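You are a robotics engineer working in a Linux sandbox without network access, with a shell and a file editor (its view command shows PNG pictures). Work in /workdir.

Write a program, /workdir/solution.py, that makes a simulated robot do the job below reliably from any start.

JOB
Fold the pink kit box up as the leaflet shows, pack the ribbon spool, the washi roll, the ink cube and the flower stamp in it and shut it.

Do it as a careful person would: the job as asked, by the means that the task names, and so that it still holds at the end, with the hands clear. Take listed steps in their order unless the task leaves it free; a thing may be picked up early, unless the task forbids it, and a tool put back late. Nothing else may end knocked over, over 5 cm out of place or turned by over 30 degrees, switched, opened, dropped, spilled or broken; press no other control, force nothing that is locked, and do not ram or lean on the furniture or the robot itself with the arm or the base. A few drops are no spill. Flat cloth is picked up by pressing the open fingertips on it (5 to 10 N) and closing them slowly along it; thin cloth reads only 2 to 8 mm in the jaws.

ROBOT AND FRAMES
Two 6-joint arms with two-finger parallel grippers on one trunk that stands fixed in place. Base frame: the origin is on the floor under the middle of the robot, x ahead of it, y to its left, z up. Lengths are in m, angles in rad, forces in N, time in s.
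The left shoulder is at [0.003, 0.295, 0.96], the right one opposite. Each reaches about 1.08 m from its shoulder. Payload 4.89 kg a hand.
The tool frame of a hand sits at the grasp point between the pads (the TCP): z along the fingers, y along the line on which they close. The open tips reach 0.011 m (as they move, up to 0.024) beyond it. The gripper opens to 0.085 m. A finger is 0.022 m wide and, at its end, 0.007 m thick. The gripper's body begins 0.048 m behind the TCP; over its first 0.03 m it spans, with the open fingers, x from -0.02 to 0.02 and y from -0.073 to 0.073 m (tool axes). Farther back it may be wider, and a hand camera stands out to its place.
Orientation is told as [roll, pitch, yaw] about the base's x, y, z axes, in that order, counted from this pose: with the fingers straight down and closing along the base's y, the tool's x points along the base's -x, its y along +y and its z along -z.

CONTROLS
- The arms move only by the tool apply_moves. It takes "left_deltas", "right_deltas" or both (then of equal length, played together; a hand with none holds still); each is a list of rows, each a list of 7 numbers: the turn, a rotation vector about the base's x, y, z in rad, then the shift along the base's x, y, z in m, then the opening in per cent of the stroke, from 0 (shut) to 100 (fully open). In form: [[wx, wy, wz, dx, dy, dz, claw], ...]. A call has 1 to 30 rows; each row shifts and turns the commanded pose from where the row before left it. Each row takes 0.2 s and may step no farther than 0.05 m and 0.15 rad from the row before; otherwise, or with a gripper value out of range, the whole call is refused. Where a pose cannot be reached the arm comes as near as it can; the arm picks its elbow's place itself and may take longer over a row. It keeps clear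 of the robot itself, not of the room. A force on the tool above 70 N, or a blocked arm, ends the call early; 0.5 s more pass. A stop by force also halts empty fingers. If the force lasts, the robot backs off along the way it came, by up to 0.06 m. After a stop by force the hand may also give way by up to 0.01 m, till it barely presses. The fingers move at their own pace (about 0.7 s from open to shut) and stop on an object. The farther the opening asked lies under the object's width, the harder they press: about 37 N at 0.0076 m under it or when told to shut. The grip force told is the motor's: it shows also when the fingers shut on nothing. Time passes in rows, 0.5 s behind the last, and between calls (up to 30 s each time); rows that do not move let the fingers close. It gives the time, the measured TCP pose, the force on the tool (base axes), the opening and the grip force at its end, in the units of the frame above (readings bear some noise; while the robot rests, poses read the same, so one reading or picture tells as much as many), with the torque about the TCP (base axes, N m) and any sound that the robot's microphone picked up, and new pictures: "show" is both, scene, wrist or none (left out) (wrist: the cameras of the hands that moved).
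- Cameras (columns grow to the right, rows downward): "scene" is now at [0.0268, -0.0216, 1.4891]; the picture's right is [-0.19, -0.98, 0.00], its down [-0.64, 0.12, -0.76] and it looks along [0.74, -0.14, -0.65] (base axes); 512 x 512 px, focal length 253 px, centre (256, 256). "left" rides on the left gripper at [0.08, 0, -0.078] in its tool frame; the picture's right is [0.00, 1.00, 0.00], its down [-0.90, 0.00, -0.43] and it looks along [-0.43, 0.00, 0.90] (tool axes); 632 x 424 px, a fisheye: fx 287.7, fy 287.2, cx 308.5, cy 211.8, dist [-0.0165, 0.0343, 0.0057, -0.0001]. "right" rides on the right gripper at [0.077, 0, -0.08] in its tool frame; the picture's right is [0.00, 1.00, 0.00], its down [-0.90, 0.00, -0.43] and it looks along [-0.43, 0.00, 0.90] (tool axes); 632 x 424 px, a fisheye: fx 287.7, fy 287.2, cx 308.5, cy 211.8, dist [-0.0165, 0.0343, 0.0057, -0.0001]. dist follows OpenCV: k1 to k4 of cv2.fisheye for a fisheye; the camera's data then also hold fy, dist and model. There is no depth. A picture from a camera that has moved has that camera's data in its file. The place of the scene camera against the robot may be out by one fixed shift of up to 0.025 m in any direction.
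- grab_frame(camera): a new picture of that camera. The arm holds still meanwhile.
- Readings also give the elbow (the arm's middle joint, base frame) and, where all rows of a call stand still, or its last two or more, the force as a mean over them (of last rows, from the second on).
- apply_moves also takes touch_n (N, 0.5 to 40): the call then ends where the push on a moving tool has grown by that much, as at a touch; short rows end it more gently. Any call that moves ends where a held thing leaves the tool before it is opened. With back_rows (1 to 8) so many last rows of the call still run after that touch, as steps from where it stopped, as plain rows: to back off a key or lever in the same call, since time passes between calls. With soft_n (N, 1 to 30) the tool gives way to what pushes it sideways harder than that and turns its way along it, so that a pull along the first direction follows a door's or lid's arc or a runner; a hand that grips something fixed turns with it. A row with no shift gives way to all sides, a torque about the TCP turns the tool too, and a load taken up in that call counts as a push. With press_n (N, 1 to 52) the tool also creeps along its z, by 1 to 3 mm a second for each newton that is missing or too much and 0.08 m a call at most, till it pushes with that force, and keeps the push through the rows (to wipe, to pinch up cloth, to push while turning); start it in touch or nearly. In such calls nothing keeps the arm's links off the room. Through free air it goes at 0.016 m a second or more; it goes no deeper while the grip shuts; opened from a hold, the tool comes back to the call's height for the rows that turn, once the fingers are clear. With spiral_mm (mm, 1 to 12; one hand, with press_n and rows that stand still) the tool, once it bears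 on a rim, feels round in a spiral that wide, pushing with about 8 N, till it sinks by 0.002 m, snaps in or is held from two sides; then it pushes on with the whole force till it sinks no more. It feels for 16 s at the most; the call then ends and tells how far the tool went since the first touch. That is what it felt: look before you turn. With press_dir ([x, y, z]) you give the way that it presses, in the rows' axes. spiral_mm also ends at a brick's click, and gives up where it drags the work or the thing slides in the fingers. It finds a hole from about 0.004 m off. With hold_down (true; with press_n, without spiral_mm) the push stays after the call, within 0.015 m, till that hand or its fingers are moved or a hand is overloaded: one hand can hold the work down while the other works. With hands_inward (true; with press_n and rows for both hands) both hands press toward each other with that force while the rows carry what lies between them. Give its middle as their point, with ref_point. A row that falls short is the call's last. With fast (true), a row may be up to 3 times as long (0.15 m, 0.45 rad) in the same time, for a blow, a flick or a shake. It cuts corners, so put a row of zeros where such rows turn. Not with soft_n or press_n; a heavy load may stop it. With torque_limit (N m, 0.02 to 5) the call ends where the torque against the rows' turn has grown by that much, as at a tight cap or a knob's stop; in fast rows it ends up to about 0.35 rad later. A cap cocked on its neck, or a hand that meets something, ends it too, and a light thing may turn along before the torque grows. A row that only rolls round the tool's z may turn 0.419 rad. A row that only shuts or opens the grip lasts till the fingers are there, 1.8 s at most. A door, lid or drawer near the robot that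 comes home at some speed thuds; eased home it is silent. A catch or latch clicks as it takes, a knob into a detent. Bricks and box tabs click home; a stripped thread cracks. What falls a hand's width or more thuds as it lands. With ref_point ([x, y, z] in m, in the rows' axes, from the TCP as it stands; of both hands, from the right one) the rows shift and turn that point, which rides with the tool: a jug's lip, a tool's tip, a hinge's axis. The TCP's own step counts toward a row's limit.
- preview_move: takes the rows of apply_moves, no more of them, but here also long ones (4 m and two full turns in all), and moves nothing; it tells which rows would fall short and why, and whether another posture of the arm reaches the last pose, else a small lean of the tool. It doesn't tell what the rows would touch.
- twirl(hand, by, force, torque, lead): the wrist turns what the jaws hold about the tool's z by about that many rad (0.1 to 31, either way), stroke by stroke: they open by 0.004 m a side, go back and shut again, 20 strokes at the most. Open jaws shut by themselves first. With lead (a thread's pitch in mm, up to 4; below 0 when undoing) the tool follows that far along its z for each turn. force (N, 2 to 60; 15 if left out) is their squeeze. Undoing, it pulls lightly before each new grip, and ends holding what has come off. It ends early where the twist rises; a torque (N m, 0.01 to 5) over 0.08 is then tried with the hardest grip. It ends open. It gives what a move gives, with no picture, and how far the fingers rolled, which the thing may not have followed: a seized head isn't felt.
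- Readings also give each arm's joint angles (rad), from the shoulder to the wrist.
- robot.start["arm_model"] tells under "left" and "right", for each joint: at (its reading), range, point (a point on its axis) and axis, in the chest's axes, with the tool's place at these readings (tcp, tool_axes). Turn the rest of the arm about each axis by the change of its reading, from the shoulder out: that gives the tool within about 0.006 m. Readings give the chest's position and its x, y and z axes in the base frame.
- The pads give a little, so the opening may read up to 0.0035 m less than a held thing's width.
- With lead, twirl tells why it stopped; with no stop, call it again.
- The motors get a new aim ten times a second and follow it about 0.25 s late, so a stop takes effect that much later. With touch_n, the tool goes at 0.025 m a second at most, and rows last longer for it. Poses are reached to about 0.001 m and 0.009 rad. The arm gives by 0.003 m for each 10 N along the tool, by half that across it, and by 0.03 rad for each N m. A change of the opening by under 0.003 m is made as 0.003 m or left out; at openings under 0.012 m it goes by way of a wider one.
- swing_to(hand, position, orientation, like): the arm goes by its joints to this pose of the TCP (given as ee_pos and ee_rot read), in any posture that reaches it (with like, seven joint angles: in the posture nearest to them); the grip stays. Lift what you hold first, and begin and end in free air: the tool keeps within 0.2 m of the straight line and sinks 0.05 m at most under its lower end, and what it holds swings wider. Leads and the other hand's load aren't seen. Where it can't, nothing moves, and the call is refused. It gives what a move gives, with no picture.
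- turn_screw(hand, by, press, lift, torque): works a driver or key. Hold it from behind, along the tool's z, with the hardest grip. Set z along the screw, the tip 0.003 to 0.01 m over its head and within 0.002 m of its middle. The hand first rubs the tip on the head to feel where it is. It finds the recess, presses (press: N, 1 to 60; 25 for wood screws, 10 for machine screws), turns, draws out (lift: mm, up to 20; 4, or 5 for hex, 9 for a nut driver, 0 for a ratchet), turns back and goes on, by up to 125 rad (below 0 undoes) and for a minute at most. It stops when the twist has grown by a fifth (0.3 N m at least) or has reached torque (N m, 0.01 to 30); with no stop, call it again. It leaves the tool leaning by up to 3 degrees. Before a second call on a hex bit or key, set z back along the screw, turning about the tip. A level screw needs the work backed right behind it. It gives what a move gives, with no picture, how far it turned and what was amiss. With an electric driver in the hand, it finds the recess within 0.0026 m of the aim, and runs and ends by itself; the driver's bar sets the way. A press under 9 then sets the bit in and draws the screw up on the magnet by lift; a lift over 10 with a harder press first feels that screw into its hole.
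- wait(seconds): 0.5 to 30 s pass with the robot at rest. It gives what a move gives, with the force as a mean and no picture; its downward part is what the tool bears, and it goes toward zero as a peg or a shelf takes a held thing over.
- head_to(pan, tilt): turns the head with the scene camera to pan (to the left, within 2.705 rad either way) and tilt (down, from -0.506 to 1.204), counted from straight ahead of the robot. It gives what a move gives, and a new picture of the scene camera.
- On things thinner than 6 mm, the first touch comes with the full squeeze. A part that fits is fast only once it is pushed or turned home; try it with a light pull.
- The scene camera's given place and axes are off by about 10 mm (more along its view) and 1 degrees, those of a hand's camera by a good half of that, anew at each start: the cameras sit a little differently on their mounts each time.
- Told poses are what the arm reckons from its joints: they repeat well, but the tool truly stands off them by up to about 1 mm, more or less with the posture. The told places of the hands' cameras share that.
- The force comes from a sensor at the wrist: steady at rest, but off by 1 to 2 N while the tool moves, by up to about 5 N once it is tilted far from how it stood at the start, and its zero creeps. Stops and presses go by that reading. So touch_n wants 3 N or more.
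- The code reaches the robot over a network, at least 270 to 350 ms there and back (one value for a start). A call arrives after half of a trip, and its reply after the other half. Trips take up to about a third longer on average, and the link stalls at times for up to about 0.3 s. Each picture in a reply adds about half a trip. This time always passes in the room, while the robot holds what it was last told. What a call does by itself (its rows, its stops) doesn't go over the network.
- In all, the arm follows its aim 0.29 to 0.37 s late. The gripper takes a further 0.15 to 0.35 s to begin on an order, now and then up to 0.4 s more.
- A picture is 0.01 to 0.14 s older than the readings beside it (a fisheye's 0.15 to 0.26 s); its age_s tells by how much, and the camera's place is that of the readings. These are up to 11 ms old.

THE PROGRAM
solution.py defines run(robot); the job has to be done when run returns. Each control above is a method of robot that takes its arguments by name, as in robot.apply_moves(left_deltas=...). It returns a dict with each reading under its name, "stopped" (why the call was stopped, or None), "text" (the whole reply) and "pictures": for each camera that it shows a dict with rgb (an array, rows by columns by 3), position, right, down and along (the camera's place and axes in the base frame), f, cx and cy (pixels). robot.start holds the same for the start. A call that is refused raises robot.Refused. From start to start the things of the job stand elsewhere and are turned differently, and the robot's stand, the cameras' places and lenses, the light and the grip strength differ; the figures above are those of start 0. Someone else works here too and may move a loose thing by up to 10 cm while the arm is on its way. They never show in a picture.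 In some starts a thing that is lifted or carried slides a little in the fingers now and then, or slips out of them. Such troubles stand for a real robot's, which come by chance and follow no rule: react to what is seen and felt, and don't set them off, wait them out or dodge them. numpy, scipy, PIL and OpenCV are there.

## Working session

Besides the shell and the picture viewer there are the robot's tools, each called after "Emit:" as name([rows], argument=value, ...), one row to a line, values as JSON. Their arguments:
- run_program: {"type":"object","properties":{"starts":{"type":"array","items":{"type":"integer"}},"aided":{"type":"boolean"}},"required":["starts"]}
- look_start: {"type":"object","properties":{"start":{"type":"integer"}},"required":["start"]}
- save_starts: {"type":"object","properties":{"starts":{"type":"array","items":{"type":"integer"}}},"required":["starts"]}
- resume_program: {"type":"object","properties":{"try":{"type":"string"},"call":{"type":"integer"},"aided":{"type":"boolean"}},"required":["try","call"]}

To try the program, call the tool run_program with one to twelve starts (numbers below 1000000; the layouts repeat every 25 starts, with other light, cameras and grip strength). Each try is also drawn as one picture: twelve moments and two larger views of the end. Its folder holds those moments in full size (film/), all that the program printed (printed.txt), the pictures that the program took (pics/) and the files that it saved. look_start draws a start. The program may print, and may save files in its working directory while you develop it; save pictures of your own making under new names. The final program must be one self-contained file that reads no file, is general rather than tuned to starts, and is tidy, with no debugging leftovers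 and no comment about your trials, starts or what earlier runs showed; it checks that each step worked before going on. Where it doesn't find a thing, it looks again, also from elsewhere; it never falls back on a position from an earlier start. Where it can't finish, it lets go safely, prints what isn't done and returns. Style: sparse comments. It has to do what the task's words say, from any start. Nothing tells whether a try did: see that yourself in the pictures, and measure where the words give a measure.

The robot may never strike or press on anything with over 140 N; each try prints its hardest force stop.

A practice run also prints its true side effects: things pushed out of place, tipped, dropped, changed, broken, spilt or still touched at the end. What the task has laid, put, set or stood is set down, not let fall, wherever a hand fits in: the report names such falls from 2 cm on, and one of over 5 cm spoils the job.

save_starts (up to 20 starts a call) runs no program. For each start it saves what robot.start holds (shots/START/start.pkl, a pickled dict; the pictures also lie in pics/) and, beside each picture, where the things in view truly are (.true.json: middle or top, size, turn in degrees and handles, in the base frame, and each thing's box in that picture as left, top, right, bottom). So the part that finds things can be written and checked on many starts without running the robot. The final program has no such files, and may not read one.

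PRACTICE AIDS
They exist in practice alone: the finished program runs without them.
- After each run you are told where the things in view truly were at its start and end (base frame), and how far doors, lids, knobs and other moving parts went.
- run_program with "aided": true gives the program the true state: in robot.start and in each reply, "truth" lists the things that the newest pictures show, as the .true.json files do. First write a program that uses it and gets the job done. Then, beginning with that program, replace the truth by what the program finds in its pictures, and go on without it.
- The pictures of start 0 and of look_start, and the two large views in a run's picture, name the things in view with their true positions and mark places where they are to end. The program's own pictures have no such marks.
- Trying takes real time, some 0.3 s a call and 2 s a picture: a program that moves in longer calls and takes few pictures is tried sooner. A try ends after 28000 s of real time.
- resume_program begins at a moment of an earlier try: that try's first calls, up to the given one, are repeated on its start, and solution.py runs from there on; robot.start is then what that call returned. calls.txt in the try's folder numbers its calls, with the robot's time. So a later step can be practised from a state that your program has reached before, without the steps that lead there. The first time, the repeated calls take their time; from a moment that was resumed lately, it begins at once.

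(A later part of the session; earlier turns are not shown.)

```bash
cd /workdir && sed -n 1,140p src/20_card.py; cat src/90_dev.py
```

```text
# ---------------------------------------------------------------- the kit box (mm; x to a side, y to the lid)

CARD = 2.8
HALF = CARD / 2
WALL = 48.2


def both(half):
    return half + [(-x, y) for x, y in reversed(half)]


def flipped(side, outline):
    return [(side * x, y) for x, y in outline]


# name: (parent, a point of its crease, the way it lies out from the crease, flat outline)
# Base and back wall both count from the table, on which their common crease lies.
PANELS = {
    "base": (None, (0, 66.6), -Y, both([(81.6, -66.6), (81.6, 66.6)])),
    "front": ("base", (0, -66.6), -Y, both([(83, -114.9), (83, -66.6)])),
    "top": ("front", (0, -114.9), -Y, both([(78, -121.6), (78, -114.9)])),
    "inner": ("top", (0, -121.6), -Y, both([(77, -169), (77, -121.6)])),
    "back": (None, (0, 66.6), Y, both([(82.5, 66.6), (82.5, 114.7)])),
    "lid": ("back", (0, 114.7), Y, both([(77, 114.7), (77, 237.6)])),
    "flap": ("lid", (0, 237.6), Y, both([(73, 237.6), (61, 277.5)])),
}
for _s in (-1, 1):
    PANELS["side", _s] = ("base", (81.6 * _s, 0), X * _s,
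                          flipped(_s, [(81.6, -63.4), (129.8, -63.4), (129.8, 63.4), (81.6, 63.4)]))
    PANELS["front ear", _s] = (("side", _s), (0, -63.4), -Y,
                               flipped(_s, [(84, -63.4), (84, -124.5), (116, -124.5), (128, -111), (128, -63.4)]))
    PANELS["back ear", _s] = (("side", _s), (0, 63.4), Y,
                              flipped(_s, [(84, 63.4), (84, 118), (116, 118), (128, 105), (128, 63.4)]))
    PANELS["tab", _s] = ("inner", (0, -169), -Y, flipped(_s, [(27, -169), (28, -172), (61, -172), (62, -169)]))
    PANELS["wing", _s] = ("lid", (77 * _s, 0), X * _s,
                          flipped(_s, [(77, 120), (95, 128), (110, 148), (117, 167), (117, 217), (77, 230)]))


def panel_frames(folds):
    """Rotation and shift that take each panel from the flat blank to its folded place."""
    frames = {}
    for name, (parent, (x, y), out, _) in PANELS.items():
        crease = np.array([x, y, HALF])
        fold = turn(np.cross(out, Z), rad(folds.get(name, 0.0)))
        rotation, shift = frames[parent] if parent else (np.eye(3), np.zeros(3))
        frames[name] = rotation @ fold, rotation @ (crease - fold @ crease) + shift
    return frames


def panel_grid(outline, pitch=9.0):
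    corners = np.array(outline, np.float32)
    low, high = corners.min(0), corners.max(0)
    xs, ys = (np.linspace(a, b, int((b - a) / pitch) + 2) for a, b in zip(low, high))
    return np.array([(x, y, HALF) for x in xs for y in ys
                     if cv2.pointPolygonTest(corners, (float(x), float(y)), True) > -2])


GRIDS = {name: panel_grid(panel[3]) for name, panel in PANELS.items()}


def panel_sides(outline):
    """The outline's sides: first corner, last corner and outward normal of each."""
    first = np.array(outline, float)
    last = np.roll(first, -1, axis=0)
    normals = (last - first)[:, ::-1] * [1, -1] / np.linalg.norm(last - first, axis=1)[:, None]
    return first, last, normals * np.sign(np.sum(normals * (first - first.mean(0)), axis=1))[:, None]


def panel_rim(outline, pitch=5.0):
    return np.array([(*(a + (b - a) * s / length), *normal) for a, b, normal in zip(*panel_sides(outline))
                     for length in [np.linalg.norm(b - a)] for s in np.arange(3, length - 2.5, pitch)])


SIDES = {name: panel_sides(panel[3]) for name, panel in PANELS.items()}
RIMS = {name: panel_rim(panel[3]) for name, panel in PANELS.items()}


class Box:
    """Where the box stands and how far (degrees) each crease is believed to be folded."""

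    def __init__(self, place, yaw, folds=()):
        self.place, self.yaw, self.folds = np.array(place, float), float(yaw), dict(folds)
        self.axes = turn(Z, self.yaw)

    def folded(self, changes):
        return Box(self.place, self.yaw, {**self.folds, **changes})

    def moved(self, place, yaw):
        return Box(place, yaw, self.folds)

    def way(self, step):
        return np.asarray(step, float) @ self.axes.T * MM

    def world(self, points):
        return self.way(points) + self.place

    def local(self, points):
        return (np.asarray(points) - self.place) @ self.axes / MM

    def apart(self, other):
        """By how much (mm) the two places differ at the base's corners."""
        corners = [(x, y, 0) for x, y in PANELS["base"][3]]
        return np.linalg.norm((self.world(corners) - other.world(corners))[:, :2], axis=1).max() / MM

    def put(self, pose):
        """Takes a tool pose from the box's frame to the base frame."""
        return self.place + self.axes @ pose[0], self.axes @ pose[1], pose[2]

    def points(self):
        frames = panel_frames(self.folds)
        return np.vstack([GRIDS[name] @ rotation.T + shift for name, (rotation, shift) in frames.items()])

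    def balls(self):
        """The panels that stand off the table, as small balls."""
        points = self.points()
        points = np.vstack([points[points[:, 2] > 6], [0, 0, -1000]])
        return np.c_[self.world(points), np.full(len(points), 2 * MM)]

    def hides(self, eye, rays, margin=0.0):
        """Which rays from the eye meet the card."""
        met = np.zeros(len(rays), bool)
        for name, (rotation, shift) in panel_frames(self.folds).items():
            start, ways = (self.local(eye) - shift) @ rotation, rays @ self.axes @ rotation
            for level in (0.0, CARD):
                far = (level - start[2]) / np.where(abs(ways[:, 2]) < 1e-9, 1e-9, ways[:, 2])
                first, _, normals = SIDES[name]
                out = (start[:2] + far[:, None] * ways[:, :2]) @ normals.T - np.sum(first * normals, axis=1)
                met |= (far > 0) & (out.max(1) < margin)
        return met


import os, re, builtins, traceback, pickle, time as _time
np.set_printoptions(suppress=True, linewidth=200)
_m = re.search(r'start(\d+)', os.getcwd()); START = int(_m.group(1)) if _m else -1
_log = open('log.txt', 'w')
def LOG(*a):
    builtins.print(*a, file=_log); _log.flush()
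TRUTH = {}; NCALL = [0]; FIT = {}; NPIC = [0]
_SHORT = {'left side': 'Ls', 'right side': 'Rs', 'left front ear': 'Lfe', 'right front ear': 'Rfe', 'left back ear': 'Lbe', 'right back ear': 'Rbe', 'front wall': 'fr', 'wall top': 'top', 'inner wall': 'in', 'back wall': 'bk', 'lid': 'lid', 'lid flap': 'flap', 'left lid wing': 'Lw', 'right lid wing': 'Rw'}
def _truth(r):
    t = r.get('truth') or []
    t = t['things'] if isinstance(t, dict) else t
    return {x['name']: x for x in t}
_call = Arms.call
def _logged(self, name, **k):
    r = _call(self, name, **k); NCALL[0] += 1
    self.fresh = _truth(r) if r.get('pictures') else {}
    TRUTH.update(self.fresh)
    if name == 'grab_frame':
        os.makedirs('v', exist_ok=True); p = dict(r['pictures'][k['camera']]); p['rgb'] = cv2.imencode('.png', np.asarray(p['rgb']))[1]
        pickle.dump((k['camera'], p, self.fresh, JOB[0].box and JOB[0].box.__dict__, JOB[0].mounts, JOB[0].outcomes), open('v/%03d.pkl' % NCALL[0], 'wb'))
    if r.get('stopped') and 'as much as was asked' not in r['stopped']: LOG('   #%d STOP' % NCALL[0], r['stopped'][:120])
    for l in r.get('text', '').split('\n'):
        if re.search('sound|heard|click|thud|short|clear of', l): LOG('   #%d TXT' % NCALL[0], l[:150])
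    return r
Arms.call = _logged
AIDED = [False]; PICS = True
def _angles(fr): return ' '.join('%s=%.0f' % (_SHORT.get(k[13:], k[13:]), v['now']) for k, v in sorted(fr.items()) if k.startswith('pink kit') and abs(v.get('now', 0)) > 0.5)
def REP(job, hand, tag, pic=False):
    a = job.arms; b = job.box; m = a.measured(hand); d = ''
    if pic and PICS and AIDED[0]:
        a.call('grab_frame', camera=hand); fr = a.fresh; B = fr.get('pink kit box'); d = _angles(fr)
        if B: d += ' box %s %.0f t%s' % (b.local(B['centre']).round(0), np.degrees(wrap(rad(B['yaw']) - b.yaw)), B.get('tilt'))
    LOG('  #%d t%.0f %s %s tcp%s e%s F%s w%.1f/%.0f |' % (NCALL[0], a.state['time'], hand[0], tag, b.local(m[0]).round(), ((m[0] - a.aim[hand][0]) @ b.axes / MM).round(1), (a.force(hand) @ b.axes).round(1), a.opening(hand), a.state[hand + '_finger_force']), d)
def _name(k): return k if isinstance(k, str) else 'LR'[k[1] > 0] + ''.join(w[0] for w in k[0].split())
def SEEN(job, tag, box, *more):
    fr = getattr(job.arms, 'fresh', {}); B = fr.get('pink kit box') or (TRUTH.get('pink kit box') if 'survey' in tag else None); d = ''
    if B: d = 'err%s %.1f z%.1f' % ((on_panel('base', box.folds, [0, 0, HALF]) - box.local(B['centre']))[:2].round(1), np.degrees(wrap(box.yaw - rad(B['yaw']))), (box.place[2] - 0.74) / MM)
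    LOG('  #%d %s' % (NCALL[0], tag), box.place[:2].round(3), round(np.degrees(wrap(box.yaw)), 1), d, *more, 'n%d' % FIT.get('n', 0),
        *([] if 'confirm' in tag else ['fit', ' '.join('%s=%.0f' % (_name(k), v) for k, v in box.folds.items() if v), '| true', B and B.get('tilt'), _angles(fr)]))
def ITEM(job, item, score):
    t = getattr(job.arms, 'fresh', {}).get(item.good.name); d = ''
    if t: d = 'err%s %.0f tilt%s' % (((item.top - t['centre'])[:2] / MM).round(1), (np.degrees(item.yaw) - t['yaw'] + 45) % 90 - 45, t.get('tilt'))
    LOG('   #%d item' % NCALL[0], item.good.name[:5], round(float(score), 2), job.box.local(item.top).round(), d)
def CHECKPOINT(job):
    st = dict(box=job.box.__dict__, mounts=job.mounts, tints=job.tints, table=job.table.__dict__, holder=job.holder, hold=job.hold and tuple(job.hold), aim=job.arms.aim, wary=job.wary,
              items=[(i.top, i.yaw) for i in job.items], seen=[i.seen for i in job.items], left=[[(s.label, list(s.result)) for s in g] for g in job.stages], truth=TRUTH)
    pickle.dump(st, open('ck_%03d.pkl' % NCALL[0], 'wb')); LOG('CK', NCALL[0])
def RESTORE(job, path):
    st = pickle.load(open(path, 'rb')); NCALL[0] = int(path[-7:-4]); TRUTH.update(st['truth'])
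    job.box = Box([0, 0, 0], 0); job.box.__dict__.update(st['box']); job.mounts.update(st['mounts']); job.tints.update(st.get('tints', {}))
    job.table = Table.__new__(Table); job.table.__dict__.update(st['table'])
    job.holder, job.hold, job.wary = st['holder'], st['hold'] and Hold(*st['hold']), st['wary']; job.arms.aim = st['aim']
    job.items = [Item(g, *i) for g, i in zip(GOODS, st['items'])]
    left = [x for g in st['left'] for x in g]
    if '/031_' in path: left += [(s.label, list(s.result)) for g in job.stages for s in g if isinstance(s, Rock)]
    job.stages = [g for g in ([s for s in g if (s.label, list(s.result)) in left] for g in job.stages) if g]
    for i, s in zip(job.items, st.get('seen', [])): i.seen = s
def END(job):
    job.arms.call('grab_frame', camera='scene')
    LOG('END t%.0f calls %d cpu %.0f left %d |' % (job.arms.state['time'], NCALL[0], _time.process_time(), sum(map(len, job.stages))), _angles(TRUTH))
JOB = [None]; _init = Job.__init__
def _init2(job, robot): JOB[0] = job; _init(job, robot)
Job.__init__ = _init2
_run = run; RESUME = {}
def run(robot):
    TRUTH.update(_truth(robot.start)); AIDED[0] = bool(TRUTH)
    if START in RESUME: Job.survey = lambda job: RESTORE(job, '/workdir/runs/%s_start%d/ck_%03d.pkl' % (RESUME[START][0], START, RESUME[START][1]))
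    try: _run(robot)
    except Exception: LOG(traceback.format_exc())
```

```bash
cd /workdir && cat src/30_motion.py; sed -n '/def job_stages/,$p' src/37_pack.py
```

```text
# ---------------------------------------------------------------- moving the hands

NOTHING = np.zeros((0, 4))


class Failed(Exception):
    """The job cannot go on."""


class Setback(Exception):
    """A step has to be broken off and begun again."""


class Blocked(Setback):
    """There is no free way to where a hand is wanted."""


class Moved(Setback):
    """The box does not seem to stand where it was last seen."""


def between(a, b, share):
    spin = Rotation.from_matrix(b[1] @ a[1].T).as_rotvec()
    return a[0] + share * (b[0] - a[0]), turn(spin, share) @ a[1], b[2]


def angle_between(a, b):
    return math.acos(min(max((np.sum(a[1] * b[1]) - 1) / 2, -1), 1))


def shifted(pose, step, width=None):
    return pose[0] + step, pose[1], pose[2] if width is None else width


def backed(pose, distance, width=None):
    return shifted(pose, -distance * pose[1][:, 2], width)


def shoulder(hand):
    return SHOULDER * [1, 1 if hand == "left" else -1, 1]


def towards_arm(hand, point):
    return unit((shoulder(hand) - point) * [1, 1, 0])


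def ease(hand, pose):
    """Room left to the arm's limits, scaled like a clearance in m; negative when out of reach."""
    posture = arm_posture(hand, pose[0], pose[1])
    if posture is None:
        return -1.0
    joints, spare, _ = posture
    return min(1.5 * (spare - 0.003), 0.15 * min((joints - JOINT_LOW).min(), (JOINT_HIGH - joints).min()) - 0.006)


def path_ease(hand, poses, least=0.0):
    """The least ease along the poses; -1 if it falls below `least` or the wrist would have to unwind."""
    worst = 0.02
    for pose in poses:
        worst = min(worst, ease(hand, pose))
        if worst < least:
            return -1.0
    rolls = [arm_posture(hand, *pose[:2])[0][5] for pose in poses]
    return worst if np.all(np.abs(np.diff(rolls)) < np.pi) else -1.0


class Arms:
    def __init__(self, robot):
        self.robot = robot
        self.state = dict(robot.start)
        self.aim = {hand: self.measured(hand) for hand in HANDS}
        self.load = {hand: NOTHING for hand in HANDS}
        self.clicks = 0

    def call(self, name, **arguments):
        reply = getattr(self.robot, name)(**arguments)
        self.state.update(reply)
        self.clicks += "".join(re.findall("heard:.*", reply["text"])).count("click")
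        return reply

    def measured(self, hand):
        axes = Rotation.from_euler("xyz", self.state[hand + "_ee_rot"]).as_matrix() @ DOWN
        return np.array(self.state[hand + "_ee_pos"]), axes, min(self.opening(hand), 85.0)

    def opening(self, hand):
        return self.state[hand + "_gripper_width"] / MM

    def force(self, hand):
        return np.array(self.state[hand + "_wrist_force"])

    def holds(self, hand):
        return self.state[hand + "_finger_force"] > 8 and self.opening(hand) > self.aim[hand][2] + 0.5

    def balls(self, hand):
        return body_balls(hand, *self.aim[hand], np.inf)

    def steps(self, hand, way, pace):
        """Cuts a list of poses into steps of at most `pace` mm."""
        poses = []
        for a, b in zip([self.aim[hand]] + list(way), way):
            count = int(np.ceil(max(np.linalg.norm(b[0] - a[0]) / MM / pace, angle_between(a, b) / 0.13, 1e-3)))
            poses += [between(a, b, (i + 1) / count) for i in range(count)]
        return poses

    def rows(self, hand, poses):
        return [[*Rotation.from_matrix(b[1] @ a[1].T).as_rotvec().tolist(), *(b[0] - a[0]).tolist(),
                 float(np.clip(b[2] / 0.85, 0, 100))] for a, b in zip([self.aim[hand]] + poses, poses)]

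    def move(self, hand, way, pace=45.0, show="none", carrying=False, **options):
        """Runs one hand through the poses; gives the reason if it was stopped on the way."""
        poses = self.steps(hand, way, pace)
        while poses:
            batch, poses = poses[:30], poses[30:]
            stopped = self.call("apply_moves", **{hand + "_deltas": self.rows(hand, batch)},
                                show="none" if poses else show, **options)["stopped"]
            self.aim[hand] = batch[-1]
            if stopped or "press_n" in options:
                self.aim[hand] = self.measured(hand)[:2] + (batch[-1][2],)
            if stopped and "left the tool" in stopped and not (carrying or len(self.load[hand])):
                row = int(re.search(r"row (\d+)", stopped).group(1))
                poses = self.steps(hand, batch[min(row, len(batch) - 1):] + poses, pace)
            elif stopped:
                return stopped

    def move_both(self, goals):
        stopped = self.call("apply_moves", show="none",
                            **{hand + "_deltas": self.rows(hand, [goal]) for hand, goal in goals.items()})["stopped"]
        for hand, goal in goals.items():
            self.aim[hand] = self.measured(hand)[:2] + (goal[2],) if stopped else goal
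        return stopped

    def route(self, hand, goal, clearance, floor, margin):
        """A way through free air: out of the present pose, across, and into the goal."""
        start, other = self.aim[hand], self.balls(OTHER[hand])
        if gap(body_balls(hand, *goal), other) < margin:
            return None
        (yaw0, lean0), (yaw1, lean1) = yaw_and_lean(start[1]), yaw_and_lean(goal[1])
        roll = arm_posture(hand, *goal[:2])[0][5] - arm_posture(hand, *start[:2], np.inf)[0][5]
        roll *= 1 if hand == "left" else -1
        spin = roll + wrap(yaw1 - yaw0 - roll)

        def room(pose):
            balls = np.vstack([body_balls(hand, *pose, np.inf), carried(self.load[hand], *pose[:2])])
            return min(gap(balls, other) - margin, clearance(balls))

        tight = [(pose, min(room(pose), 0.012) - 0.003) for pose in (start, goal)]

        def slack(pose):
            if ease(hand, pose) < -0.002:
                return -1.0
            return room(pose) - min(0.012, *(near + 0.15 * np.linalg.norm(pose[0] - end[0]) for end, near in tight))

        inward, aside = towards_arm(hand, (start[0] + goal[0]) / 2), Y * np.sign(shoulder(hand)[1])
        bows = (0 * inward, 0.08 * inward, 0.18 * inward, 0.1 * aside)
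        exits = zip(*[(Z, -axes[:, 2], Z + 0.35 * towards_arm(hand, point)) for point, axes, _ in (start, goal)])
        best, best_slack = None, -0.01
        for bow, height, ups in itertools.product(bows, (0.06, 0.085, 0.12, 0.18, 0.25), exits):
            ends = [point + up * max(floor + height - point[2], 0) / max(up[2], 0.5)
                    for point, up in zip((start[0], goal[0]), ups)]
            count = int(max(np.linalg.norm(ends[1] - ends[0]) + 2 * np.linalg.norm(bow), 0.01) / 0.04 + 1)
            count = max(count, int(np.hypot(spin, np.linalg.norm(lean1 - lean0)) / 0.125) + 1)
            way = [(ends[0] + s * (ends[1] - ends[0]) + bow * np.sin(np.pi * s),
                    attitude(yaw0 + s * spin, lean0 + s * (lean1 - lean0)), goal[2] if s else start[2])
                   for s in np.linspace(0, 1, count + 1)] + [goal]
            probes = [between(start, way[0], s) for s in (0.25, 0.5, 0.75)] + way[:-1]
            probes += [between(way[-2], goal, s) for s in (0.25, 0.5, 0.75)]
            least = 1.0
            for pose in probes:
                least = min(least, slack(pose))
                if least <= best_slack:
                    break
            if least >= 0:
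                return way
            if least > best_slack:
                best, best_slack = way, least
        return best
def job_stages():
    """The steps in stages; within a stage their order is free."""
    base, lid = [(0, 50), (0, -50), (0, 0)], [(0, 122), (-30, 135), (30, 135), (-30, 150), (30, 150)]
    fallen_back = [{"base": 0}] + [{"base": 0, "back": a} for a in (4, 9, 15, 23, 32, 42)]
    stages = [
        [Crease("stand a side up", ("side", side), WALL, (0, -30, 30), base, 150, 82) for side in (-1, 1)],
        [Ear(kind, side) for kind in ("front ear", "back ear") for side in (-1, 1)],
        [LiftFront()], [RollFront()],
        [Rock("fold the back wall", (0, 91, 44), ON_LID, fallen_back)],
        [Crease("fold a wing of the lid", ("wing", side), 40, (195, 204), lid, 160, 90) for side in (-1, 1)]
        + [Crease("fold the lid's flap", "flap", 39.4, (0, -40, 40), lid, 140, 74)],
        [Rock("stand the box upright", (44, 2), UPRIGHT, [ON_LID])],
        [Pack()], [Shut()],
    ]
    after = {}
    for earlier, stage in itertools.pairwise([[Step()]] + stages):
        before = after
        after = dict(collections.ChainMap(*[step.result for step in stage], before))
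        for step in stage:
            step.follows = earlier[-1]
            step.scenery = [before, after] + [{**after, **sweep} for sweep in step.sweeps]
    return stages
```

```bash
cd /workdir && cat runs/044_start605/log.txt | cut -c1-330 | tail -40; echo; cat runs/045_start605/log.txt | cut -c1-330 | tail -30
```

```text
CK 131
left [ 1.51538787 -1.92824604  1.74979647]
right [-0.35978449 -0.0963555   0.54686933]
== t390 roll the front wall over and lock its tabs right 0.0079 ((0, 45, 2.8), array([ 2.09,  0.42, -2.44]))
  #139 t408 r open tcp[  1. -64.  82.] e[1.3 0.  2.5] F[ 1.  -0.5  4.2] w46.4/0 | fr=92 in=27 Lbe=89 Lfe=100 Ls=81 Rbe=86 Rfe=99 Rs=81 top=47 box [-0. -2.  1.] -0 t0
  #141 t411 r astride tcp[  1. -64.  62.] e[1.4 0.2 3.9] F[0.6 1.6 5.7] w46.9/1 | fr=91 in=56 Lbe=89 Lfe=94 Ls=87 Rbe=86 Rfe=94 Rs=87 top=67 box [-0. -2.  1.] -0 t0
  #145 t417 r down tcp[  1. -54.  29.] e[ 0.6 -0.4  0.9] F[0.7 1.  1.6] w32.8/2 | fr=88 in=63 Lbe=89 Lfe=90 Ls=89 Rbe=86 Rfe=90 Rs=89 top=88 box [-0. -2.  1.] -0 t0
   #148 STOP stopped in row 3 (right hand): the held thing left the tool; the commanded pose is now the measured one
  #151 t426 r pinch tcp[  1. -65.  31.] e[ 0.7 -1.6 -0.7] F[ 1.6 -3.3 -0.4] w9.2/38 | fr=90 in=110 Lbe=89 Lfe=90 Ls=88 Rbe=86 Rfe=90 Rs=88 top=70 box [-0. -2.  1.] -0 t0
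  #153 t431 r above tcp[ -0. -63.  77.] e[-0.2  0.3  0.3] F[ 0.2 -0.2 -0.4] w0.0/30 | fr=90 in=107 Lbe=89 Lfe=90 Ls=88 Rbe=86 Rfe=90 Rs=88 top=72 box [-0. -2.  1.] -0 t0
   #154 TXT heard: click, click
  #155 t434 r pressed tcp[  0. -62.  75.] e[ 0.2  1.  15.6] F[-6.5  0.3 30.4] w0.0/28 | fr=90 in=89 Lbe=89 Lfe=90 Ls=89 Rbe=86 Rfe=90 Rs=89 top=90 box [-0. -2.  1.] -0 t0
  #158 locate right [0.732 0.007] 0.3 err[0.7 1.7] 0.3 z0.0 doubt 1.3 discord 0.00 [   1  936 1081 1021  537  652  581  918] n115 fit Ls=89 Rs=90 Lfe=90 Rfe=90 Lbe=86 Rbe=86 front=88 top=90 inner=90 | true 0 fr=89 in=89 Lbe=89 Lfe=90 Ls=89 Rbe=86 Rfe=90 Rs=89 top=90
done True

CK 131
  #132 t423 r now tcp[  0. -65.  30.] e[0. 0. 0.] F[ 0.9 -3.2 -3. ] w9.2/35 | fr=90 in=121 Lbe=89 Lfe=90 Ls=88 Rbe=86 Rfe=90 Rs=88 top=59 box [-0. -2.  1.] -0 t0
  #134 t428 r opened tcp[  0. -62.  33.] e[0.4 1.5 1.3] F[0.2 1.6 0.8] w24.4/0 | fr=90 in=114 Lbe=89 Lfe=90 Ls=88 Rbe=86 Rfe=90 Rs=88 top=50 box [-0. -2.  1.] -0 t0
  #136 t430 r up25 tcp[ -0. -62.  50.] e[-0.1  1.4  0.8] F[ 0.3  2.4 -0.8] w24.4/2 | fr=89 in=109 Lbe=89 Lfe=89 Ls=88 Rbe=86 Rfe=89 Rs=88 top=45 box [-0. -2.  1.] -0 t0
  #138 t431 r up45 tcp[ -1. -63.  70.] e[-0.6  0.4  0.9] F[-0.4 -1.5 -1.7] w24.4/2 | fr=84 in=85 Lbe=89 Lfe=89 Ls=85 Rbe=86 Rfe=89 Rs=85 top=37 box [-0. -2.  1.] -0 t0
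  #140 t433 r up60 tcp[ -0. -62.  86.] e[-0.   0.8  1.7] F[ 0.5 -0.3 -0.3] w24.0/0 | fr=64 in=71 Lbe=89 Lfe=88 Ls=81 Rbe=86 Rfe=85 Rs=80 top=33 box [-0. -2.  1.] -0 t0
  #142 t436 r above tcp[ -0. -61.  84.] e[-0.1  1.8  7.2] F[-1.3  0.3  8.6] w0.0/30 | fr=55 in=75 Lbe=89 Lfe=88 Ls=81 Rbe=86 Rfe=83 Rs=80 top=33 box [-0. -2.  1.] -0 t0
  #144 t439 r pressed tcp[  0. -60.  75.] e[ 0.2  2.9 15.4] F[-7.7  1.6 28.1] w0.0/28 | fr=54 in=88 Lbe=89 Lfe=92 Ls=90 Rbe=86 Rfe=88 Rs=90 top=35 box [-0. -2.  1.] -0 t0
```

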